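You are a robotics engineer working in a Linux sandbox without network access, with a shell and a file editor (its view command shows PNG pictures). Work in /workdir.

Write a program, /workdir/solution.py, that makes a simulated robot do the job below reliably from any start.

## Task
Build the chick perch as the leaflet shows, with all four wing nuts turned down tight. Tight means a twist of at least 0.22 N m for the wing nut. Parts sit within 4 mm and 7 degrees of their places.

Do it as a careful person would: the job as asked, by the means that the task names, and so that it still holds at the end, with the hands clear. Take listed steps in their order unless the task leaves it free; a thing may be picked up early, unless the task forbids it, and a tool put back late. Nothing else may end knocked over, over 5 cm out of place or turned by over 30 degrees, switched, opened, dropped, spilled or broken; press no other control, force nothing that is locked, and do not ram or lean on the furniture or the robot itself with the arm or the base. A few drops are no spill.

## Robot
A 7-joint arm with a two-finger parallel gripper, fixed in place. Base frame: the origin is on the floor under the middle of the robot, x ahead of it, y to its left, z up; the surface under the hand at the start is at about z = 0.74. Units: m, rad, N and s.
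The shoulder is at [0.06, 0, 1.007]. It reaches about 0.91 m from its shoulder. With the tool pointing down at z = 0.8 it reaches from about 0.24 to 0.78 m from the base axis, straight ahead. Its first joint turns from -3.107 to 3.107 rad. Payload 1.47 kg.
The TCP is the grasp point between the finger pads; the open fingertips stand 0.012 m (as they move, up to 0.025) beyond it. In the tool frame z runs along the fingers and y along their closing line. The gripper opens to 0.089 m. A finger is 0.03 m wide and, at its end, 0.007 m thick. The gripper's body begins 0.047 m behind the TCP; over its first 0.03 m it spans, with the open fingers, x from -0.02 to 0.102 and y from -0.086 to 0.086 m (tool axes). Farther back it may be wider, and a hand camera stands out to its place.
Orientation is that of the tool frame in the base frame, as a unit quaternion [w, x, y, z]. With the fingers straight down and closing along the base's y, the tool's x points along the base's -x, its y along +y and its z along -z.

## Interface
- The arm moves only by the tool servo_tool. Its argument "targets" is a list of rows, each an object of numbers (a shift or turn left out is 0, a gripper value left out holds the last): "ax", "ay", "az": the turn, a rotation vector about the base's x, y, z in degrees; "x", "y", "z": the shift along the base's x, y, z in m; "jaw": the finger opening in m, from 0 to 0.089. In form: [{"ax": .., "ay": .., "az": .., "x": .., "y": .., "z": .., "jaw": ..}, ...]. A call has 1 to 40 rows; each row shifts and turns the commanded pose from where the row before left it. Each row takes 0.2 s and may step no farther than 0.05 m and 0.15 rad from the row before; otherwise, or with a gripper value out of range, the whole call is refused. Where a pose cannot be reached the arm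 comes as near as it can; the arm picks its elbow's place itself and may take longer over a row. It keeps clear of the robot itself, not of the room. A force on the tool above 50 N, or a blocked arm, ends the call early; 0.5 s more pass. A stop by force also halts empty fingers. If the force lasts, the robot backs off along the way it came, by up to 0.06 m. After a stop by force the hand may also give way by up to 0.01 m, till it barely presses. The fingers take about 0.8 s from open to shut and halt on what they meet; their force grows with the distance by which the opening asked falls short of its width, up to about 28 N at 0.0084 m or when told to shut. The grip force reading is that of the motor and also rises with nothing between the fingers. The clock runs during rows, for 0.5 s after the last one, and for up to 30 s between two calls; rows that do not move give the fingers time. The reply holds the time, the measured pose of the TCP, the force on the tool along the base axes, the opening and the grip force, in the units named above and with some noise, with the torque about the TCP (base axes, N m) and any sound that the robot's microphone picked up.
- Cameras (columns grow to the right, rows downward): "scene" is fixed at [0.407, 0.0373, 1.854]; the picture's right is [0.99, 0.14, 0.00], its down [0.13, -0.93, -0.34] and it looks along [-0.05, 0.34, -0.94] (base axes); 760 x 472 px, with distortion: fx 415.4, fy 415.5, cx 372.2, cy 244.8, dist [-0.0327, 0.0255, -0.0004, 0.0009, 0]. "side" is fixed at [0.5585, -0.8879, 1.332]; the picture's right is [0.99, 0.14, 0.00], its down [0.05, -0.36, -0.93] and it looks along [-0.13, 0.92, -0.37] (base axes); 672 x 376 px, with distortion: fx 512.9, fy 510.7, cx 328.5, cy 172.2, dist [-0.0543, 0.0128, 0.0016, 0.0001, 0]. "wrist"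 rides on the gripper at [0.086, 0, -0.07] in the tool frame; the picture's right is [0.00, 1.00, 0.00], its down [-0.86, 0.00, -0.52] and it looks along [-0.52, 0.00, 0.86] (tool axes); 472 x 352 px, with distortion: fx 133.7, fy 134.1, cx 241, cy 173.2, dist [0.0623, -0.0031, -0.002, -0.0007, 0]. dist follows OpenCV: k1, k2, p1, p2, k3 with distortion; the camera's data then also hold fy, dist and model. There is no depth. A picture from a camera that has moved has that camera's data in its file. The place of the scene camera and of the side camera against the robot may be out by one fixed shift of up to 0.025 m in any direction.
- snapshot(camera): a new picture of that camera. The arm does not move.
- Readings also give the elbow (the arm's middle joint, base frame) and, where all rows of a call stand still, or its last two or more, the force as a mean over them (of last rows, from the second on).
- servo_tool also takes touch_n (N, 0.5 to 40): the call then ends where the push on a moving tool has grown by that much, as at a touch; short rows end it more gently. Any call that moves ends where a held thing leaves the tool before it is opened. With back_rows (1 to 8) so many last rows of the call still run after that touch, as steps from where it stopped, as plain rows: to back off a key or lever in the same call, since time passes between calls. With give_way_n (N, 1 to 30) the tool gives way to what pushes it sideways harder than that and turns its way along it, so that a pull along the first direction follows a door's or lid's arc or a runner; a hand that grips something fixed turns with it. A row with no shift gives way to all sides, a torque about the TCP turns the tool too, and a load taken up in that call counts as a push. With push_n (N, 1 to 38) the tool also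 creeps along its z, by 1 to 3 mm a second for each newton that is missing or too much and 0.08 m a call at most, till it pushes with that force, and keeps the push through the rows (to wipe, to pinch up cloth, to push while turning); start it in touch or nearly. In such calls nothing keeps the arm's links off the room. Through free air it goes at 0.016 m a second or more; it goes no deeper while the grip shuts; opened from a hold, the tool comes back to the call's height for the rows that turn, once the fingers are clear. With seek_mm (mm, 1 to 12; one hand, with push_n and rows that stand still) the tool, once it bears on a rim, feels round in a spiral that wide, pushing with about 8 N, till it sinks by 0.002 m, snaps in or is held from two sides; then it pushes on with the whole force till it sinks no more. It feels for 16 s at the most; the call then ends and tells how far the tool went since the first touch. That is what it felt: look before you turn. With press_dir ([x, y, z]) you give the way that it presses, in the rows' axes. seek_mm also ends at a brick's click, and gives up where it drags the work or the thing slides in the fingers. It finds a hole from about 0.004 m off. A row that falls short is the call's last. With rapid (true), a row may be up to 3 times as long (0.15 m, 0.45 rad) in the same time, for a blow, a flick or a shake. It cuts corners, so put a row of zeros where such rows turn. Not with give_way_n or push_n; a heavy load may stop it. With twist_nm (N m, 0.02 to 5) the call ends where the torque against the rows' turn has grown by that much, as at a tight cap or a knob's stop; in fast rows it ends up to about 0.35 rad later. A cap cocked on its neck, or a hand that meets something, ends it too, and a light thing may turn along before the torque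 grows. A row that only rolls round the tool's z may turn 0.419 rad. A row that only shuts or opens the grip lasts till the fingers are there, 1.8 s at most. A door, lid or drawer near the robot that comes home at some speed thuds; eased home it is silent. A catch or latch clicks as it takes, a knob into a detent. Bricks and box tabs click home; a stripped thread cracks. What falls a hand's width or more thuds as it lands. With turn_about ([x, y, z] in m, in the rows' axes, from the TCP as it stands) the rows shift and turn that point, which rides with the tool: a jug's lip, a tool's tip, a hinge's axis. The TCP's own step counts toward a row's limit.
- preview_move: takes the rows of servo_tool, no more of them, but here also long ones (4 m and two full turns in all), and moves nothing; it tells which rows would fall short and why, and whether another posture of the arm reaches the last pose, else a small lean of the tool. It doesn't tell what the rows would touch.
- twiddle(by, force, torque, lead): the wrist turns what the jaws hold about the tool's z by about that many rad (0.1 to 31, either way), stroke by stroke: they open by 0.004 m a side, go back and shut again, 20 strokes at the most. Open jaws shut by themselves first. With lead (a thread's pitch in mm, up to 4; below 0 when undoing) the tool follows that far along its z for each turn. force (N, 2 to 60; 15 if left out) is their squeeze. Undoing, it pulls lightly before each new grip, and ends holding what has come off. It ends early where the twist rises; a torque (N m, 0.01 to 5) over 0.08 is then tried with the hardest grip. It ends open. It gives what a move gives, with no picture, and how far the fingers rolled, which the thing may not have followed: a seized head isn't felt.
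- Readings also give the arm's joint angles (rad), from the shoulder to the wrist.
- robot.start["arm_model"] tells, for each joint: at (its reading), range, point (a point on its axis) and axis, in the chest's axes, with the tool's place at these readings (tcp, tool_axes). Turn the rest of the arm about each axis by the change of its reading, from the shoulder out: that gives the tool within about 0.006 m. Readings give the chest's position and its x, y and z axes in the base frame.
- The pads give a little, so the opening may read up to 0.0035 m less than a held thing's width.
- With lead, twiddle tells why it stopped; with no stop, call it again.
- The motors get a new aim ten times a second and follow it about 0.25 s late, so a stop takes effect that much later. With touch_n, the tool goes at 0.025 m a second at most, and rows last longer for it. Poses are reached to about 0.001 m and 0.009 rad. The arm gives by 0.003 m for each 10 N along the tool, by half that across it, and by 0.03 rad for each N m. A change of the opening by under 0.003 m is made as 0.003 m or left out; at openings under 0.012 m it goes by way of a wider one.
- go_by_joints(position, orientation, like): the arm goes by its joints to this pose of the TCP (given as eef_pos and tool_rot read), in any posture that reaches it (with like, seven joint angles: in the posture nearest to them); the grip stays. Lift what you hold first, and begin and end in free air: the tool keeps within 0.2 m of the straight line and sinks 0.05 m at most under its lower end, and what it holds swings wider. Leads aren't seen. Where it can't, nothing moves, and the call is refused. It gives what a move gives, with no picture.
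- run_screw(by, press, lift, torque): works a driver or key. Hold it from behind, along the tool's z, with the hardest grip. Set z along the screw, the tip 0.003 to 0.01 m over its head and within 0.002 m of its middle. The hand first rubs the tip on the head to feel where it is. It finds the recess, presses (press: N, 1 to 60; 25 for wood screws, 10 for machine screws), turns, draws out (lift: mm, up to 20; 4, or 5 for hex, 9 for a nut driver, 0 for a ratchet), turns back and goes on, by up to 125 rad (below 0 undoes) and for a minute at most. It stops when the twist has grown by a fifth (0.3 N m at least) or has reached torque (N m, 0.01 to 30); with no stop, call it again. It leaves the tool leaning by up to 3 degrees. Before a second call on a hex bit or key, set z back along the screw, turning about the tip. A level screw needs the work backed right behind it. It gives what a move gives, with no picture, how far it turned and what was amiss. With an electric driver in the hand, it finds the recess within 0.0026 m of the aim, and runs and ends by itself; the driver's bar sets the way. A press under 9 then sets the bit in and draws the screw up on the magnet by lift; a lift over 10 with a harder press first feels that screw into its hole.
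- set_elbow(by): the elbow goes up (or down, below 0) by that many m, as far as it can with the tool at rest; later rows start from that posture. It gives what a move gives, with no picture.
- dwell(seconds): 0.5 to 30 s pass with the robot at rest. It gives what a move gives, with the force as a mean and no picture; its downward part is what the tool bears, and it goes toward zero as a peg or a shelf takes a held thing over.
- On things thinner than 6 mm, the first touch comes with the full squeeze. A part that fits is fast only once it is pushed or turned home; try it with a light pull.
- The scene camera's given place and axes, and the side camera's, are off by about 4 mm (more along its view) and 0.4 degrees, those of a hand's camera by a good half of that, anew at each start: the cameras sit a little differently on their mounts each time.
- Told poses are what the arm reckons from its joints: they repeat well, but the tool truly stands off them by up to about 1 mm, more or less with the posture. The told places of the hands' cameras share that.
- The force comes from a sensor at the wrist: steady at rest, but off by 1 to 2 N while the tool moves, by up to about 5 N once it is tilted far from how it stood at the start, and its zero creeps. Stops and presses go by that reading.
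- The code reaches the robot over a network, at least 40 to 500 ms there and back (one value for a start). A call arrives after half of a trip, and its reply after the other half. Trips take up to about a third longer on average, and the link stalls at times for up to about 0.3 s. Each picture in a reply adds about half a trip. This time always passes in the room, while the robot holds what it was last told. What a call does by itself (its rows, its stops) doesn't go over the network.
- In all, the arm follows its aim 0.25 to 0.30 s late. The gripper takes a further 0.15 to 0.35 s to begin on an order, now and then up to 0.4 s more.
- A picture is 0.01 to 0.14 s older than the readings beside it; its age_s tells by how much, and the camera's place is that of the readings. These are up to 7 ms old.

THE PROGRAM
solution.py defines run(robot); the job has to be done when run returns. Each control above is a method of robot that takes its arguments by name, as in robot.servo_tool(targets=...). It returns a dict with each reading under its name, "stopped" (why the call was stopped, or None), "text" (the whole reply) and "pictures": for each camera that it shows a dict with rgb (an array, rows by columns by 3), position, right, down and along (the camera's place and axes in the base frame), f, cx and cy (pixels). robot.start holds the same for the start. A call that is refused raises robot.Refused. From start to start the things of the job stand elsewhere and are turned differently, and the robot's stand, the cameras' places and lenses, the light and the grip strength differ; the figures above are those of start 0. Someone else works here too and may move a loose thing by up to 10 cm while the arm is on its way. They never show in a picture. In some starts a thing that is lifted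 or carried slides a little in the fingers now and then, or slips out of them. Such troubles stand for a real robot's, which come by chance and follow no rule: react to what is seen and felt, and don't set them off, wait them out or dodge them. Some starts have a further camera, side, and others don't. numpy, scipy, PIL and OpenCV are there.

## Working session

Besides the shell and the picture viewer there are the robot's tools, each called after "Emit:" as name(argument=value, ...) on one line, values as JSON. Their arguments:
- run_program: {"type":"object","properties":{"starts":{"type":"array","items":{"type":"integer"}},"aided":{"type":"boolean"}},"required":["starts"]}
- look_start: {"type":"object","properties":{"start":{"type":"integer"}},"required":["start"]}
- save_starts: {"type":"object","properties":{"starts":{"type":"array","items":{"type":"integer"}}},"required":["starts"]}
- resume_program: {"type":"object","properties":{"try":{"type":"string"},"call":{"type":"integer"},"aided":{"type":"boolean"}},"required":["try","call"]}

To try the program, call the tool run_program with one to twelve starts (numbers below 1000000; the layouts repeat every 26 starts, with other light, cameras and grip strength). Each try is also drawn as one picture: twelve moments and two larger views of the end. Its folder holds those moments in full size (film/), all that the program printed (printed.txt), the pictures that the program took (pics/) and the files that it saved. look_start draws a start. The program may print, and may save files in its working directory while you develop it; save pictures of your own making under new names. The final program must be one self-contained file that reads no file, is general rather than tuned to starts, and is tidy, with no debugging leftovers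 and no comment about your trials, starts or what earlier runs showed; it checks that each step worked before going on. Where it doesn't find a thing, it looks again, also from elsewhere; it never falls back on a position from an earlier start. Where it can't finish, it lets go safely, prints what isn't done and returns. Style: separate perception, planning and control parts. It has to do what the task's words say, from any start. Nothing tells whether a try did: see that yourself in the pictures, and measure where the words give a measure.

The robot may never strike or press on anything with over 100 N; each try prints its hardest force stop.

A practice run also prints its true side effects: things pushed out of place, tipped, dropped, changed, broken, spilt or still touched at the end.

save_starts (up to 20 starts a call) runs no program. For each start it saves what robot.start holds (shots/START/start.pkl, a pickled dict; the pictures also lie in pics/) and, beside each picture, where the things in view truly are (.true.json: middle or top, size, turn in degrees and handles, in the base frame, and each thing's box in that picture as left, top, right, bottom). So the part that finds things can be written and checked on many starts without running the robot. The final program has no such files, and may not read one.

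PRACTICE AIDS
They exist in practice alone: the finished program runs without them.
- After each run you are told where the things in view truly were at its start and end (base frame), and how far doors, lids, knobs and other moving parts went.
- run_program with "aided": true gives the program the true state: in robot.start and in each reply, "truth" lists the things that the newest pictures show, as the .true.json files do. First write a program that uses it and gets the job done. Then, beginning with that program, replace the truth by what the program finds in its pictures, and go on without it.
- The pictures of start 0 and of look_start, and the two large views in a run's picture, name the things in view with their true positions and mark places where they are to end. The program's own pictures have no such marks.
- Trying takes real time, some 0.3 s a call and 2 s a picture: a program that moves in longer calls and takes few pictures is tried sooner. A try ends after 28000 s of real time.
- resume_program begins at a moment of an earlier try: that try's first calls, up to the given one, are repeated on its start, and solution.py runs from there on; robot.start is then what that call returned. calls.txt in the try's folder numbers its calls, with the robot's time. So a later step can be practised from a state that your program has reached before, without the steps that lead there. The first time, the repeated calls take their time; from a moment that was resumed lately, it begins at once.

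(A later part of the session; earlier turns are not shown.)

Emit:
run_program(starts=[234,260,286,312,338,261,247,250], aided=true)

```text
start 234: the program ran to its end; ended at 905 s after 444 calls; force stops 0; side effects: none; picture: runs/044_start234/film.png
truly, at the start (base frame, m): pale rail middle [0.161, 0.561, 0.749], turned 41.0 degrees; stained rail middle [0.104, 0.603, 0.749], turned 42.0 degrees; stained rail middle [0.052, 0.699, 0.749], turned 42.0 degrees; round spacer middle [0.64, 0.353, 0.762], turned -178.0 degrees; round spacer middle [0.514, -0.016, 0.762], turned -54.0 degrees; round spacer middle [0.703, 0.064, 0.762], turned -164.0 degrees; round spacer middle [0.253, 0.224, 0.762], turned 76.0 degrees; round spacer middle [0.586, 0.162, 0.762], turned 90.0 degrees; round spacer middle [0.475, 0.137, 0.762], turned 125.0 degrees; wooden peg middle [0.519, 0.324, 0.765], turned 5.0 degrees; wooden peg middle [0.608, 0.061, 0.767], turned -56.0 degrees; treat cup middle [0.647, 0.223, 0.784], turned -45.0 degrees; small mirror middle [0.7, 0.17, 0.806], turned 45.0 degrees; wing nut middle [0.415, 0.187, 0.75], turned -114.0 degrees; wing nut middle [0.661, 0.126, 0.75], turned -28.0 degrees; wing nut middle [0.39, 0.123, 0.75], turned -88.0 degrees
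truly, at the end (base frame, m): pale rail middle [0.269, 0.34, 0.779], turned 135.0 degrees; stained rail middle [0.104, 0.603, 0.749], turned 42.0 degrees; stained rail middle [0.052, 0.699, 0.749], turned 42.0 degrees; round spacer middle [0.583, 0.429, 0.762], turned 176.0 degrees; round spacer middle [0.514, -0.016, 0.762], turned -54.0 degrees; round spacer middle [0.703, 0.064, 0.762], turned -164.0 degrees; round spacer middle [0.253, 0.224, 0.762], turned 76.0 degrees; round spacer middle [0.586, 0.162, 0.762], turned 90.0 degrees; round spacer middle [0.475, 0.137, 0.762], turned 125.0 degrees; wooden peg middle [0.357, 0.251, 0.779], turned 31.0 degrees; wooden peg middle [0.181, 0.428, 0.779], turned 17.0 degrees; treat cup middle [0.647, 0.223, 0.784], turned -45.0 degrees; small mirror middle [0.7, 0.17, 0.806], turned 45.0 degrees; wing nut middle [0.415, 0.187, 0.75], turned -114.0 degrees; wing nut middle [0.661, 0.126, 0.75], turned -28.0 degrees; wing nut middle [0.39, 0.123, 0.75], turned -88.0 degrees
The chick perch is built.
cpu 154 s, views 176, calls 444

start 260: the program ran to its end; ended at 401 s after 200 calls; force stops 0; side effects: none; picture: runs/044_start260/film.png
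truly, at the start (base frame, m): pale rail middle [0.161, 0.561, 0.749], turned 41.0 degrees; stained rail middle [0.104, 0.603, 0.749], turned 42.0 degrees; stained rail middle [0.052, 0.699, 0.749], turned 42.0 degrees; round spacer middle [0.64, 0.353, 0.762], turned -178.0 degrees; round spacer middle [0.514, -0.016, 0.762], turned -54.0 degrees; round spacer middle [0.703, 0.064, 0.762], turned -164.0 degrees; round spacer middle [0.253, 0.224, 0.762], turned 76.0 degrees; round spacer middle [0.586, 0.162, 0.762], turned 90.0 degrees; round spacer middle [0.475, 0.137, 0.762], turned 125.0 degrees; wooden peg middle [0.519, 0.324, 0.765], turned 5.0 degrees; wooden peg middle [0.608, 0.061, 0.767], turned -56.0 degrees; treat cup middle [0.647, 0.223, 0.784], turned -45.0 degrees; small mirror middle [0.7, 0.17, 0.806], turned 45.0 degrees; wing nut middle [0.415, 0.187, 0.75], turned -114.0 degrees; wing nut middle [0.661, 0.126, 0.75], turned -28.0 degrees; wing nut middle [0.39, 0.123, 0.75], turned -88.0 degrees
truly, at the end (base frame, m): pale rail middle [0.269, 0.34, 0.779], turned 135.0 degrees; stained rail middle [0.104, 0.603, 0.749], turned 42.0 degrees; stained rail middle [0.052, 0.699, 0.749], turned 42.0 degrees; round spacer middle [0.64, 0.353, 0.762], turned -178.0 degrees; round spacer middle [0.514, -0.016, 0.762], turned -54.0 degrees; round spacer middle [0.703, 0.064, 0.762], turned -164.0 degrees; round spacer middle [0.253, 0.224, 0.762], turned 76.0 degrees; round spacer middle [0.586, 0.162, 0.762], turned 90.0 degrees; round spacer middle [0.475, 0.137, 0.762], turned 125.0 degrees; wooden peg middle [0.358, 0.251, 0.779], turned 33.0 degrees; wooden peg middle [0.181, 0.428, 0.779], turned 17.0 degrees; treat cup middle [0.647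, 0.223, 0.784], turned -45.0 degrees; small mirror middle [0.7, 0.17, 0.806], turned 45.0 degrees; wing nut middle [0.415, 0.187, 0.75], turned -114.0 degrees; wing nut middle [0.661, 0.126, 0.75], turned -28.0 degrees; wing nut middle [0.39, 0.123, 0.75], turned -88.0 degrees
The chick perch is built.
cpu 46 s, views 63, calls 200

start 286: the program ran to its end; ended at 474 s after 242 calls; force stops 0; side effects: none; picture: runs/044_start286/film.png
truly, at the start (base frame, m): pale rail middle [0.161, 0.561, 0.749], turned 41.0 degrees; stained rail middle [0.104, 0.603, 0.749], turned 42.0 degrees; stained rail middle [0.052, 0.699, 0.749], turned 42.0 degrees; round spacer middle [0.64, 0.353, 0.762], turned -178.0 degrees; round spacer middle [0.514, -0.016, 0.762], turned -54.0 degrees; round spacer middle [0.703, 0.064, 0.762], turned -164.0 degrees; round spacer middle [0.253, 0.224, 0.762], turned 76.0 degrees; round spacer middle [0.586, 0.162, 0.762], turned 90.0 degrees; round spacer middle [0.475, 0.137, 0.762], turned 125.0 degrees; wooden peg middle [0.519, 0.324, 0.765], turned 5.0 degrees; wooden peg middle [0.608, 0.061, 0.767], turned -56.0 degrees; treat cup middle [0.647, 0.223, 0.784], turned -45.0 degrees; small mirror middle [0.7, 0.17, 0.806], turned 45.0 degrees; wing nut middle [0.415, 0.187, 0.75], turned -114.0 degrees; wing nut middle [0.661, 0.126, 0.75], turned -28.0 degrees; wing nut middle [0.39, 0.123, 0.75], turned -88.0 degrees
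truly, at the end (base frame, m): pale rail middle [0.269, 0.34, 0.779], turned 135.0 degrees; stained rail middle [0.104, 0.603, 0.749], turned 42.0 degrees; stained rail middle [0.052, 0.699, 0.749], turned 42.0 degrees; round spacer middle [0.64, 0.353, 0.762], turned -178.0 degrees; round spacer middle [0.514, -0.016, 0.762], turned -54.0 degrees; round spacer middle [0.703, 0.064, 0.762], turned -164.0 degrees; round spacer middle [0.253, 0.224, 0.762], turned 76.0 degrees; round spacer middle [0.586, 0.162, 0.762], turned 90.0 degrees; round spacer middle [0.475, 0.137, 0.762], turned 125.0 degrees; wooden peg middle [0.358, 0.251, 0.779], turned 8.0 degrees; wooden peg middle [0.18, 0.428, 0.78], turned 15.0 degrees; treat cup middle [0.647, 0.223, 0.784], turned -45.0 degrees; small mirror middle [0.7, 0.17, 0.806], turned 45.0 degrees; wing nut middle [0.415, 0.187, 0.75], turned -114.0 degrees; wing nut middle [0.661, 0.126, 0.75], turned -28.0 degrees; wing nut middle [0.39, 0.123, 0.75], turned -88.0 degrees
#151 peg slipped out of fingers
The chick perch is built.
cpu 54 s, views 73, calls 242

start 312: the program ran to its end; ended at 349 s after 175 calls; force stops 0; side effects: none; picture: runs/044_start312/film.png
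truly, at the start (base frame, m): pale rail middle [0.161, 0.561, 0.749], turned 41.0 degrees; stained rail middle [0.104, 0.603, 0.749], turned 42.0 degrees; stained rail middle [0.052, 0.699, 0.749], turned 42.0 degrees; round spacer middle [0.64, 0.353, 0.762], turned -178.0 degrees; round spacer middle [0.514, -0.016, 0.762], turned -54.0 degrees; round spacer middle [0.703, 0.064, 0.762], turned -164.0 degrees; round spacer middle [0.253, 0.224, 0.762], turned 76.0 degrees; round spacer middle [0.586, 0.162, 0.762], turned 90.0 degrees; round spacer middle [0.475, 0.137, 0.762], turned 125.0 degrees; wooden peg middle [0.519, 0.324, 0.765], turned 5.0 degrees; wooden peg middle [0.608, 0.061, 0.767], turned -56.0 degrees; treat cup middle [0.647, 0.223, 0.784], turned -45.0 degrees; small mirror middle [0.7, 0.17, 0.806], turned 45.0 degrees; wing nut middle [0.415, 0.187, 0.75], turned -114.0 degrees; wing nut middle [0.661, 0.126, 0.75], turned -28.0 degrees; wing nut middle [0.39, 0.123, 0.75], turned -88.0 degrees
truly, at the end (base frame, m): pale rail middle [0.27, 0.34, 0.779], turned 135.0 degrees; stained rail middle [0.104, 0.603, 0.749], turned 42.0 degrees; stained rail middle [0.052, 0.699, 0.749], turned 42.0 degrees; round spacer middle [0.64, 0.353, 0.762], turned -178.0 degrees; round spacer middle [0.514, -0.016, 0.762], turned -54.0 degrees; round spacer middle [0.703, 0.064, 0.762], turned -164.0 degrees; round spacer middle [0.253, 0.224, 0.762], turned 76.0 degrees; round spacer middle [0.586, 0.162, 0.762], turned 90.0 degrees; round spacer middle [0.475, 0.137, 0.762], turned 125.0 degrees; wooden peg middle [0.358, 0.251, 0.78], turned -89.0 degrees; wooden peg middle [0.18, 0.427, 0.779], turned 18.0 degrees; treat cup middle [0.647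, 0.223, 0.784], turned -45.0 degrees; small mirror middle [0.7, 0.17, 0.806], turned 45.0 degrees; wing nut middle [0.415, 0.187, 0.75], turned -114.0 degrees; wing nut middle [0.661, 0.126, 0.75], turned -28.0 degrees; wing nut middle [0.39, 0.123, 0.75], turned -88.0 degrees
The chick perch is built.
cpu 43 s, views 60, calls 175

start 338: the program ran to its end; ended at 427 s after 200 calls; force stops 0; side effects: none; picture: runs/044_start338/film.png
truly, at the start (base frame, m): pale rail middle [0.161, 0.561, 0.749], turned 41.0 degrees; stained rail middle [0.104, 0.603, 0.749], turned 42.0 degrees; stained rail middle [0.052, 0.699, 0.749], turned 42.0 degrees; round spacer middle [0.64, 0.353, 0.762], turned -178.0 degrees; round spacer middle [0.514, -0.016, 0.762], turned -54.0 degrees; round spacer middle [0.703, 0.064, 0.762], turned -164.0 degrees; round spacer middle [0.253, 0.224, 0.762], turned 76.0 degrees; round spacer middle [0.586, 0.162, 0.762], turned 90.0 degrees; round spacer middle [0.475, 0.137, 0.762], turned 125.0 degrees; wooden peg middle [0.519, 0.324, 0.765], turned 5.0 degrees; wooden peg middle [0.608, 0.061, 0.767], turned -56.0 degrees; treat cup middle [0.647, 0.223, 0.784], turned -45.0 degrees; small mirror middle [0.7, 0.17, 0.806], turned 45.0 degrees; wing nut middle [0.415, 0.187, 0.75], turned -114.0 degrees; wing nut middle [0.661, 0.126, 0.75], turned -28.0 degrees; wing nut middle [0.39, 0.123, 0.75], turned -88.0 degrees
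truly, at the end (base frame, m): pale rail middle [0.269, 0.34, 0.779], turned 135.0 degrees; stained rail middle [0.104, 0.603, 0.749], turned 42.0 degrees; stained rail middle [0.052, 0.699, 0.749], turned 42.0 degrees; round spacer middle [0.64, 0.353, 0.762], turned -178.0 degrees; round spacer middle [0.514, -0.016, 0.762], turned -54.0 degrees; round spacer middle [0.703, 0.064, 0.762], turned -164.0 degrees; round spacer middle [0.253, 0.224, 0.762], turned 76.0 degrees; round spacer middle [0.586, 0.162, 0.762], turned 90.0 degrees; round spacer middle [0.475, 0.137, 0.762], turned 125.0 degrees; wooden peg middle [0.358, 0.251, 0.779], turned 30.0 degrees; wooden peg middle [0.181, 0.428, 0.779], turned 20.0 degrees; treat cup middle [0.647, 0.223, 0.784], turned -45.0 degrees; small mirror middle [0.7, 0.17, 0.806], turned 45.0 degrees; wing nut middle [0.415, 0.187, 0.75], turned -114.0 degrees; wing nut middle [0.661, 0.126, 0.75], turned -28.0 degrees; wing nut middle [0.39, 0.123, 0.75], turned -88.0 degrees
The chick perch is built.
cpu 52 s, views 68, calls 200

start 261: the program ran to its end; ended at 682 s after 328 calls; force stops 0; side effects: none; picture: runs/044_start261/film.png
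truly, at the start (base frame, m): pale rail middle [0.523, 0.379, 0.749], turned -5.0 degrees; stained rail middle [0.466, 0.452, 0.749], turned -2.0 degrees; stained rail middle [0.466, 0.592, 0.749], turned -168.0 degrees; round spacer middle [0.37, -0.092, 0.762], turned 99.0 degrees; round spacer middle [0.69, -0.259, 0.762], turned -168.0 degrees; round spacer middle [0.335, -0.308, 0.762], turned 122.0 degrees; round spacer middle [0.457, -0.224, 0.762], turned -41.0 degrees; round spacer middle [0.666, -0.335, 0.762], turned -70.0 degrees; round spacer middle [0.67, -0.179, 0.762], turned -126.0 degrees; wooden peg middle [0.533, -0.123, 0.77], turned -156.0 degrees; wooden peg middle [0.374, -0.219, 0.767], turned 104.0 degrees; treat cup middle [0.565, -0.2, 0.784], turned -90.0 degrees; small mirror middle [0.565, -0.275, 0.806], turned 0.0 degrees; wing nut middle [0.465, -0.099, 0.75], turned 95.0 degrees; wing nut middle [0.631, -0.265, 0.75], turned 91.0 degrees; wing nut middle [0.29, 0.043, 0.75], turned -53.0 degrees
truly, at the end (base frame, m): pale rail middle [0.416, 0.431, 0.773], turned 50.0 degrees; stained rail middle [0.466, 0.452, 0.749], turned -2.0 degrees; stained rail middle [0.466, 0.592, 0.749], turned -168.0 degrees; round spacer middle [0.37, -0.092, 0.762], turned 99.0 degrees; round spacer middle [0.69, -0.259, 0.762], turned -168.0 degrees; round spacer middle [0.335, -0.308, 0.762], turned 122.0 degrees; round spacer middle [0.457, -0.224, 0.762], turned -41.0 degrees; round spacer middle [0.666, -0.335, 0.762], turned -70.0 degrees; round spacer middle [0.67, -0.179, 0.762], turned -126.0 degrees; wooden peg middle [0.533, -0.123, 0.77], turned -156.0 degrees; wooden peg middle [0.374, -0.219, 0.767], turned 104.0 degrees;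 treat cup middle [0.565, -0.2, 0.784], turned -90.0 degrees; small mirror middle [0.565, -0.275, 0.806], turned 0.0 degrees; wing nut middle [0.465, -0.099, 0.75], turned 95.0 degrees; wing nut middle [0.631, -0.265, 0.75], turned 91.0 degrees; wing nut middle [0.29, 0.043, 0.75], turned -53.0 degrees
#101 pale rail slipped out of fingers
#141 pale rail is no longer where it was
#167 arm has met something
#169 arm has met something
#197 arm has met something
#199 arm has met something
#228 arm has met something
#230 arm has met something
#257 arm has met something
#259 arm has met something
#288 arm has met something
#290 arm has met something
#319 arm has met something
#321 arm has met something
Stopped: the arm has met something. Not done: lay the pale rail in the notches; set the right peg; set the left peg.
cpu 90 s, views 93, calls 328

start 247: the program ran to its end; ended at 430 s after 199 calls; force stops 0; side effects: none; picture: runs/044_start247/film.png
truly, at the start (base frame, m): pale rail middle [0.547, 0.284, 0.749], turned -5.0 degrees; stained rail middle [0.51, 0.353, 0.749], turned 0.0 degrees; stained rail middle [0.506, 0.522, 0.749], turned -153.0 degrees; round spacer middle [0.425, -0.368, 0.762], turned 148.0 degrees; round spacer middle [0.321, -0.341, 0.762], turned 154.0 degrees; round spacer middle [0.813, -0.207, 0.762], turned -75.0 degrees; round spacer middle [0.435, -0.295, 0.762], turned -112.0 degrees; round spacer middle [0.336, 0.133, 0.762], turned -98.0 degrees; round spacer middle [0.471, -0.166, 0.762], turned -141.0 degrees; wooden peg middle [0.647, -0.188, 0.77], turned -117.0 degrees; wooden peg middle [0.694, 0.088, 0.767], turned 71.0 degrees; treat cup middle [0.615, -0.3, 0.784], turned -90.0 degrees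; small mirror middle [0.615, -0.375, 0.806], turned 0.0 degrees; wing nut middle [0.34, -0.131, 0.75], turned 171.0 degrees; wing nut middle [0.524, -0.186, 0.75], turned -95.0 degrees; wing nut middle [0.696, -0.13, 0.75], turned -67.0 degrees
truly, at the end (base frame, m): pale rail middle [0.43, 0.05, 0.779], turned 90.0 degrees; stained rail middle [0.51, 0.353, 0.749], turned 0.0 degrees; stained rail middle [0.506, 0.522, 0.749], turned -153.0 degrees; round spacer middle [0.425, -0.368, 0.762], turned 148.0 degrees; round spacer middle [0.321, -0.341, 0.762], turned 154.0 degrees; round spacer middle [0.813, -0.207, 0.762], turned -75.0 degrees; round spacer middle [0.435, -0.295, 0.762], turned -112.0 degrees; round spacer middle [0.336, 0.133, 0.762], turned -98.0 degrees; round spacer middle [0.471, -0.166, 0.762], turned -141.0 degrees; wooden peg middle [0.431, -0.075, 0.779], turned -109.0 degrees; wooden peg middle [0.43, 0.175, 0.779], turned 87.0 degrees; treat cup middle [0.615, -0.3, 0.784], turned -90.0 degrees; small mirror middle [0.615, -0.375, 0.806], turned 0.0 degrees; wing nut middle [0.34, -0.131, 0.75], turned 171.0 degrees; wing nut middle [0.524, -0.186, 0.75], turned -95.0 degrees; wing nut middle [0.696, -0.13, 0.75], turned -67.0 degrees
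The chick perch is built.
cpu 54 s, views 72, calls 199

start 250: the program ran to its end; ended at 942 s after 418 calls; force stops 0; side effects: none; picture: runs/044_start250/film.png
truly, at the start (base frame, m): pale rail middle [0.457, 0.314, 0.749], turned -4.0 degrees; stained rail middle [0.455, 0.406, 0.749], turned -8.0 degrees; stained rail middle [0.476, 0.608, 0.749], turned -164.0 degrees; round spacer middle [0.46, -0.244, 0.762], turned 83.0 degrees; round spacer middle [0.46, -0.124, 0.762], turned 177.0 degrees; round spacer middle [0.304, -0.261, 0.762], turned -131.0 degrees; round spacer middle [0.328, -0.186, 0.762], turned 164.0 degrees; round spacer middle [0.3, -0.03, 0.762], turned 18.0 degrees; round spacer middle [0.352, -0.118, 0.762], turned -103.0 degrees; wooden peg middle [0.76, -0.168, 0.767], turned -150.0 degrees; wooden peg middle [0.558, -0.355, 0.77], turned 20.0 degrees; treat cup middle [0.565, -0.25, 0.784], turned -90.0 degrees; small mirror middle [0.565, -0.325, 0.806], turned 0.0 degrees; wing nut middle [0.723, -0.234, 0.75], turned 158.0 degrees; wing nut middle [0.677, 0.04, 0.75], turned 4.0 degrees; wing nut middle [0.398, -0.276, 0.75], turned -159.0 degrees
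truly, at the end (base frame, m): pale rail middle [0.38, 0.1, 0.779], turned 90.0 degrees; stained rail middle [0.455, 0.406, 0.749], turned -8.0 degrees; stained rail middle [0.476, 0.608, 0.749], turned -164.0 degrees; round spacer middle [0.46, -0.244, 0.762], turned 83.0 degrees; round spacer middle [0.46, -0.124, 0.762], turned 177.0 degrees; round spacer middle [0.304, -0.261, 0.762], turned -131.0 degrees; round spacer middle [0.328, -0.186, 0.762], turned 164.0 degrees; round spacer middle [0.3, -0.03, 0.762], turned 18.0 degrees; round spacer middle [0.352, -0.118, 0.762], turned -103.0 degrees; wooden peg middle [0.38, 0.225, 0.779], turned 143.0 degrees; wooden peg middle [0.38, -0.025, 0.779], turned 99.0 degrees; treat cup middle [0.565, -0.25, 0.784], turned -90.0 degrees; small mirror middle [0.565, -0.325, 0.806], turned 0.0 degrees; wing nut middle [0.723, -0.234, 0.75], turned 158.0 degrees; wing nut middle [0.677, 0.04, 0.75], turned 4.0 degrees; wing nut middle [0.398, -0.276, 0.75], turned -159.0 degrees
The chick perch is built.
cpu 154 s, views 172, calls 418
```

```bash
cd /workdir; cat runs/044_start261/log.txt | cut -c1-220 | tail -120
```

```text
    fit pale rail 1 score 0.96 moved [-0.2  0.1  0. ] [-0.  0. -0.] err[0.9 0.9 1.1] yaw-0.4 tilt7
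      #252 servo 2 [-0.5 -0.8  0.  -0.1]   -> [381.8 397.6 855.5] F [0.0, -0.1, 0.2] T [0.02, 0.03, -0.01] g 0.0497 q [47 19  5 -6  5]  
      #253 servo 2 [-0.1  0.  -0.4  0. ]   -> [381.9 397.6 855.3] F [0.1, -0.1, 0.2] T [0.02, 0.03, -0.02] g 0.0497 q [47 19  5 -6  5]  
      #254 servo 20 [  3.1  -2.6 -57.6   0. ]  {'touch_n': 4} -> [385.4 395.9 796.4] F [0.4, 0.2, 0.1] T [-0.03, 0.08, -0.03] g 0.0497 q [47 25  5 -7  6]  
      #255 servo 1 [0. 0. 0. 0.] [0.0]  -> [385.4 396.1 796.4] F [0.25, 0.09, 0.15] T [0.06, 0.01, 0.0] g 0.0341 q [47 25  5 -7  6]  
      #256 servo 6 [-0.4  0.  25.1  0. ]  {'touch_n': 8} -> [384.6 395.9 821.9] F [0.4, -0.1, -0.8] T [-0.02, 0.11, -0.02] g 0.0341 q [47 23  5 -7  6]  
  > set_down t=530
      #257 servo 11 [  1.3  -1.6 -35.1  -0.4]   -> [387.6 396.3 794.9] F [-1.11, -1.23, 11.42] T [-0.27, -0.05, -0.01] g 0.0341 q [45 23  6 -4  3]  
!! SETBACK the arm has met something
  > recover  t=534
      #258 servo 10 [ 0.  0. 40.  0.]  {'touch_n': 6} -> [386.1 394.4 826.7] F [0.3, -0.2, -1.1] T [-0.01, 0.09, -0.02] g 0.0341 q [44 19  7 -3  2]  
  > set_down t=536
      #259 servo 11 [ -1.   -1.1 -40.3  -0. ]   -> [386.4 395.4 794. ] F [-2.37, -2.36, 11.61] T [-0.29, 0.02, -0.01] g 0.0341 q [44 23  6 -4  3]  
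!! SETBACK the arm has met something
      #260 servo 14 [  0.    0.  -53.4   0. ]  {'touch_n': 3} -> [385.7 394.6 793.6] F [0.0, 0.0, -0.7] T [-0.02, 0.02, -0.01] g 0.0341 q [44 23  7 -4  3] stopped in row 2: the force on the tool changed by as much a 
  > let_go t=541
      #261 servo 1 [0. 0. 0. 0.] [0.0451]  -> [385.7 393.6 793.8] F [0.17, 0.17, -0.14] T [0.01, 0.05, 0.0] g 0.0452 q [44 22  7 -4  3]  
      #262 servo 6 [-0.   0.  27.8  0. ]  {'touch_n': 5} -> [384.8 393.2 821.4] F [0.3, -0.2, -0.1] T [0.03, 0.06, -0.01] g 0.0452 q [44 19  7 -3  2]  
      #263 servo 22 [ -83.4 -100.8  269.     0. ]   -> [ 301.5  292.5 1090.7] F [-0.01, 0.01, -0.13] T [-0.01, 0.02, -0.02] g 0.0452 q [ 41 -19   8   3  -3]  
      #264 servo 2 [0. 0. 0. 0.] [0.089]  -> [ 301.5  292.5 1090.7] F [0.12, 0.15, -0.07] T [-0.04, 0.06, -0.01] g 0.0889 q [ 41 -19   8   3  -3]  
      #265 go_by 0 [0. 0. 0. 0.]  {'position': [0.3146708135655602, 0.3084522276104611, 1.09], 'orientation': [5.539203905651025e-17, 0.904620648093415, 0.4262176475030683, 2.6098303887737374e-17], 'like': [0.88061498108
  > lay_pale_rail t=552
  > fetch pale rail   t=552
  > locate pale rail t=552
  > hunt pale rail  t=552
      #266 servo 18 [  74.1   90.3 -195.9   -0.1]   -> [388.6 398.7 894. ] F [0.43, 0.64, -0.11] T [-0.06, 0.04, 0.0] g 0.0889 q [47  2  3  0  0]  
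    view 79 #267
      #268 servo 7 [ 95.5 115.5   0.   -0. ]   -> [484.8 514.  893.5] F [0.49, 0.72, 0.1] T [-0.08, 0.02, -0.02] g 0.0889 q [48 26  3 -3  2]  
    view 80 #269
      #270 servo 8 [-201.3  -26.1    0.1   15. ]   -> [283.  487.6 894.1] F [-0.1, -0.02, -0.03] T [-0.01, 0.03, 0.01] g 0.0889 q [54  5 11 -4  4]  
    view 81 #271
      #272 servo 8 [  10.7 -204.6    0.   -15. ]   -> [293.7 283.7 893.5] F [0.03, 0.03, -0.06] T [-0.05, 0.07, 0.02] g 0.0889 q [ 49 -29   2   2  -1]  
    view 82 #273
      #274 servo 10 [195.8  60.5   0.1 -59.9]   -> [489.9 344.1 894.4] F [0.51, 0.24, -0.08] T [-0.04, 0.03, -0.03] g 0.0889 q [ 13  14  34 -49  90]  
      #275 set_e 0 [0. 0. 0. 0.]  {'by': 0.1} -> [489.9 344.  894.4] F [0.0, 0.3, -0.1] T [-0.04, 0.0, -0.03] g 0.0889 q [ 13  14  34 -49  90]  
    view 83 #276
    spot pale rail [0.29]
    SEARCH pale rail score 0.51 at [416.1 430.6 774.1] lean 8 err[ 0.1 -0.4  0.1] yaw-0.4 tilt7
      #277 servo 15 [-101.2   53.3   69.3   59.9]   -> [388.6 397.4 963.6] F [-0.06, 0.4, 0.1] T [-0.01, 0.0, -0.01] g 0.0889 q [18 -8 33  9 -6]  
      #278 set_e 0 [0. 0. 0. 0.]  {'by': 0.1} -> [388.7 397.5 963.6] F [-0.1, 0.3, 0.0] T [-0.03, -0.02, -0.02] g 0.0889 q [18 -8 33  9 -6]  
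    view 84 #279
    fit pale rail 1 score 0.97 moved [0.4 1.2 0.1] [-0.6  0.2 -0.1] err[0.5 0.8 0.3] yaw-0.5 tilt7
    fit pale rail 1 score 0.98 moved [-0.4  0.   0.2] [-0.  0. -0.] err[0.3 0.5 0.5] yaw-0.5 tilt7
    grasp cost 0.8 open 50 lean 8
  > take pale rail   t=577
      #280 servo 1 [0. 0. 0. 0.] [0.05]  -> [388.7 397.4 963.6] F [-0.01, 0.32, -0.03] T [-0.03, -0.02, -0.02] g 0.0497 q [18 -8 33  9 -6]  
      #281 servo 15 [  -8.4    1.3 -109.    -0.8]   -> [380.3 398.9 854.5] F [0.4, 0.39, -0.22] T [-0.1, 0.04, -0.01] g 0.0497 q [ 24  23  33 -20  16]  
      #282 set_e 0 [0. 0. 0. 0.]  {'by': 0.1} -> [380.3 399.1 854.8] F [0.0, 0.3, 0.1] T [-0.05, 0.01, -0.02] g 0.0497 q [ 42  20  13 -11  10]  
    view 85 #283
    fit pale rail 2 score 0.97 moved [ 0.2 -0.1  0.1] [ 1.   0.  -0.1] err[0.2 0.2 0.4] yaw-0.5 tilt7
    fit pale rail 1 score 0.97 moved [-0.1  0.  -0. ] [-0.  0. -0.] err[0.2 0.1 0.4] yaw-0.5 tilt7
      #284 servo 2 [-0.  -0.6  0.  -0.1]   -> [380.7 398.6 854.7] F [0.0, 0.3, 0.0] T [-0.04, 0.02, -0.01] g 0.0497 q [ 41  20  13 -10   9]  
      #285 servo 20 [  4.1  -3.3 -57.3   0. ]  {'touch_n': 4} -> [384.  394.4 796.9] F [0.0, 0.4, 0.1] T [-0.06, 0.03, -0.02] g 0.0497 q [ 41  25  12 -13  10]  
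      #286 servo 1 [0. 0. 0. 0.] [0.0]  -> [384.  394.2 796.7] F [0.13, 0.24, 0.19] T [-0.01, 0.01, -0.01] g 0.0341 q [ 41  25  12 -13  10]  
      #287 servo 6 [ 0.   0.1 25.   0. ]  {'touch_n': 8} -> [384.4 394.4 822.3] F [0.0, 0.5, -1.2] T [-0.12, 0.05, -0.01] g 0.0341 q [ 41  23  12 -12  10]  
  > set_down t=594
      #288 servo 11 [  0.2  -2.4 -35.2  -0.3]   -> [386.  394.3 795. ] F [-0.84, -1.87, 11.92] T [-0.32, -0.09, 0.01] g 0.0341 q [38 23 13 -9  6]  
!! SETBACK the arm has met something
  > recover  t=598
      #289 servo 10 [ 0.  0. 40.  0.]  {'touch_n': 6} -> [383.9 391.8 826.3] F [0.1, 0.1, -1.2] T [-0.05, 0.06, -0.02] g 0.0341 q [37 19 14 -7  5]  
  > set_down t=600
      #290 servo 11 [  0.    0.1 -39.9   0. ]   -> [385.9 393.6 794. ] F [-1.69, -1.87, 11.15] T [-0.39, 0.03, 0.01] g 0.0341 q [38 23 13 -8  6]  
!! SETBACK the arm has met something
      #291 servo 14 [  0.    0.  -53.4   0. ]  {'touch_n': 3} -> [385.1 393.6 793.6] F [0.1, 0.0, 0.0] T [0.0, 0.01, -0.01] g 0.0341 q [38 23 13 -8  6] stopped in row 2: the force on the tool changed by as much a 
  > let_go t=605
      #292 servo 1 [0. 0. 0. 0.] [0.0451]  -> [384.3 391.8 793.6] F [0.23, 0.29, 0.19] T [-0.03, 0.03, -0.01] g 0.0455 q [37 23 13 -8  6]  
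      #293 servo 6 [-0.   0.  28.8  0. ]  {'touch_n': 5} -> [384.3 392.1 822.9] F [0.0, 0.4, -0.2] T [-0.05, 0.01, 0.0] g 0.0455 q [37 19 14 -7  5]  
      #294 servo 22 [-82.7 -99.6 267.7  -0. ]   -> [ 302.   292.3 1089.9] F [0.05, 0.23, -0.07] T [-0.04, 0.03, -0.01] g 0.0455 q [ 34 -19  14   5  -4]  
      #295 servo 2 [0.  0.  0.1 0. ] [0.089]  -> [ 302.   292.3 1089.9] F [0.1, 0.3, -0.1] T [-0.05, 0.04, -0.01] g 0.0889 q [ 34 -19  14   5  -4]  
      #296 go_by 0 [0. 0. 0. 0.]  {'position': [0.31508748391667785, 0.30810773367291294, 1.09], 'orientation': [5.540966360052245e-17, 0.9049084787401692, 0.4256062089586484, 2.606086407492242e-17], 'like': [0.879263384
  > lay_pale_rail t=616
  > fetch pale rail   t=616
  > locate pale rail t=616
  > hunt pale rail  t=616
      #297 servo 18 [  75.1   90.9 -196.4    0.1]   -> [389.8 398.8 893.2] F [0.21, 0.59, -0.12] T [-0.06, 0.0, -0.02] g 0.0889 q [47  2  3  1 -1]  
    view 86 #298
      #299 servo 7 [ 95.4 115.5   0.4   0. ]   -> [485.6 514.  893.7] F [0.27, 0.61, 0.07] T [-0.02, 0.01, 0.0] g 0.0889 q [48 26  3 -3  1]  
    view 87 #300
      #301 servo 8 [-201.4  -25.7    0.    14.9]   -> [284.3 488.4 893.3] F [-0.22, 0.24, 0.24] T [-0.1, 0.02, 0.0] g 0.0889 q [55  5 10 -4  3]  
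    view 88 #302
      #303 servo 8 [  10.5 -204.9    0.3  -14.9]   -> [294.4 284.2 893. ] F [0.06, 0.03, 0.12] T [-0.05, -0.01, -0.01] g 0.0889 q [ 50 -28   2   2  -2]  
    view 89 #304
      #305 servo 10 [195.8  60.4   0.6 -59.9]   -> [490.7 344.1 894.5] F [0.47, 0.3, -0.07] T [-0.07, -0.03, -0.05] g 0.0889 q [ 13  14  33 -49  90]  
      #306 set_e 0 [0. 0. 0. 0.]  {'by': 0.1} -> [490.5 344.1 894.5] F [0.1, 0.2, 0.0] T [-0.03, 0.03, -0.02] g 0.0889 q [ 13  14  33 -49  90]  
    view 90 #307
    spot pale rail [0.3]
    SEARCH pale rail score 0.48 at [416.3 430.3 773.5] lean 8 err[ 0.3  0.3 -0.5] yaw0.4 tilt7
      #308 servo 15 [-101.7   52.7   67.9   59.9]   -> [388.6 396.7 962.6] F [0.04, 0.42, 0.12] T [-0.04, 0.01, 0.0] g 0.0889 q [19 -8 32  9 -7]  
      #309 set_e 0 [0. 0. 0. 0.]  {'by': 0.1} -> [388.7 396.8 962.7] F [-0.3, 0.5, 0.2] T [-0.07, -0.04, -0.03] g 0.0889 q [19 -8 32  9 -7]  
    view 91 #310
    fit pale rail 1 score 0.99 moved [0.3 1.1 0.3] [ 0.4  1.4 -0.1] err[ 0.7  1.4 -0.1] yaw0.3 tilt7
    fit pale rail 1 score 1.00 moved [0.2 0.  0.1] [ 0. -0. -0.] err[0.6 1.3 0. ] yaw0.3 tilt7
    grasp cost 0.7 open 50 lean 7
  > take pale rail   t=642
      #311 servo 1 [0. 0. 0. 0.] [0.05]  -> [388.7 396.8 962.7] F [0.1, 0.48, -0.01] T [-0.03, 0.01, 0.0] g 0.0497 q [19 -8 32  9 -7]  
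      #312 servo 15 [  -7.3    0.7 -109.7   -0.8]   -> [381.8 397.9 852.7] F [0.22, 0.5, -0.24] T [-0.05, 0.05, -0.01] g 0.0497 q [ 24  23  32 -19  15]  
      #313 set_e 0 [0. 0. 0. 0.]  {'by': 0.1} -> [382.  397.9 852.9] F [0.1, 0.3, 0.2] T [-0.05, 0.04, 0.0] g 0.0497 q [ 40  20  14 -10   9]  
    view 92 #314
    fit pale rail 2 score 0.98 moved [0.2 0.1 0.3] [ 0.7  0.5 -0.1] err[0.6 1.2 0.2] yaw0.3 tilt7
    fit pale rail 1 score 0.96 moved [ 0.1 -0.1  0.1] [ 0. -0. -0.] err[0.8 1.2 0.4] yaw0.3 tilt7
      #315 servo 2 [ 0.4 -0.2  0.  -0.1]   -> [381.9 397.7 852.8] F [0.2, 0.3, -0.2] T [-0.04, 0.04, -0.01] g 0.0497 q [ 39  20  14 -10   8]  
      #316 servo 19 [  3.2  -2.6 -55.2   0. ]  {'touch_n': 4} -> [385.2 395.6 797.7] F [-0.1, 0.5, 0.1] T [-0.07, 0.0, 0.0] g 0.0497 q [ 42  25  11 -10   8]  
      #317 servo 1 [0. 0. 0. 0.] [0.0]  -> [385.3 395.8 797.9] F [-0.08, 0.27, -0.09] T [-0.07, 0.01, 0.0] g 0.0341 q [ 42  25  11 -10   8]  
      #318 servo 5 [-0.  -0.2 24.9  0. ]  {'touch_n': 8} -> [385.7 395.2 822.4] F [0.0, 0.4, -1.0] T [-0.1, 0.05, -0.01] g 0.0341 q [ 41  23  11 -10   8]  
  > set_down t=658
      #319 servo 11 [  0.1  -1.5 -33.9  -0.1]   -> [387.3 396.7 797.1] F [-2.78, -1.46, 12.41] T [-0.33, -0.08, -0.02] g 0.0343 q [39 23 12 -7  5]  
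!! SETBACK the arm has met something
  > recover  t=662
      #320 servo 10 [ 0.  0. 40.  0.]  {'touch_n': 6} -> [385.9 394.2 828.4] F [0.2, 0.3, -0.9] T [-0.08, 0.06, 0.0] g 0.0343 q [38 19 13 -6  4]  
  > set_down t=664
      #321 servo 11 [ -1.2  -1.3 -40.7  -0.1]   -> [386.  395.3 795.9] F [-2.39, -1.97, 11.22] T [-0.31, -0.02, -0.01] g 0.0341 q [39 23 12 -8  5]  
!! SETBACK the arm has met something
      #322 servo 14 [  0.    0.  -55.3   0. ]  {'touch_n': 3} -> [386.6 394.2 796.2] F [0.3, 0.5, -0.7] T [-0.06, 0.0, -0.03] g 0.0343 q [39 22 12 -7  4] stopped in row 2: the force on the tool changed by as much a 
  > let_go t=669
      #323 servo 1 [0. 0. 0. 0.] [0.0453]  -> [385.  393.2 796.3] F [0.09, 0.29, -0.25] T [-0.05, 0.01, 0.0] g 0.0455 q [39 22 12 -7  5]  
      #324 servo 6 [ 0.1 -0.1 28.   0. ]  {'touch_n': 5} -> [384.7 392.6 823.9] F [0.2, 0.5, -0.3] T [-0.07, 0.04, -0.01] g 0.0455 q [38 19 13 -6  4]  
      #325 servo 22 [ -83.1 -100.4  266.3   -0.1]   -> [ 302.2  292.  1090.2] F [-0.14, 0.29, -0.16] T [-0.06, 0.06, -0.01] g 0.0455 q [ 35 -19  12   4  -4]  
      #326 servo 2 [0. 0. 0. 0.] [0.089]  -> [ 302.3  292.1 1090.2] F [0.01, 0.43, -0.02] T [-0.06, 0.02, -0.01] g 0.0889 q [ 35 -19  12   4  -4]  
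      #327 go_by 0 [0. 0. 0. 0.]  {'position': [0.3153785178615033, 0.3078665500096785, 1.09], 'orientation': [5.5421970584474063e-17, 0.905109467040799, 0.42517861267133483, 2.603468135369312e-17], 'like': [0.8783184293
      #328 servo 3 [-13.1 -15.8   0.   -0. ]   -> [ 302.2  291.6 1089.3] F [-0.1, 0.2, -0.16] T [-0.08, 0.05, -0.01] g 0.0889 q [ 49 -19   1   0   0]  
```

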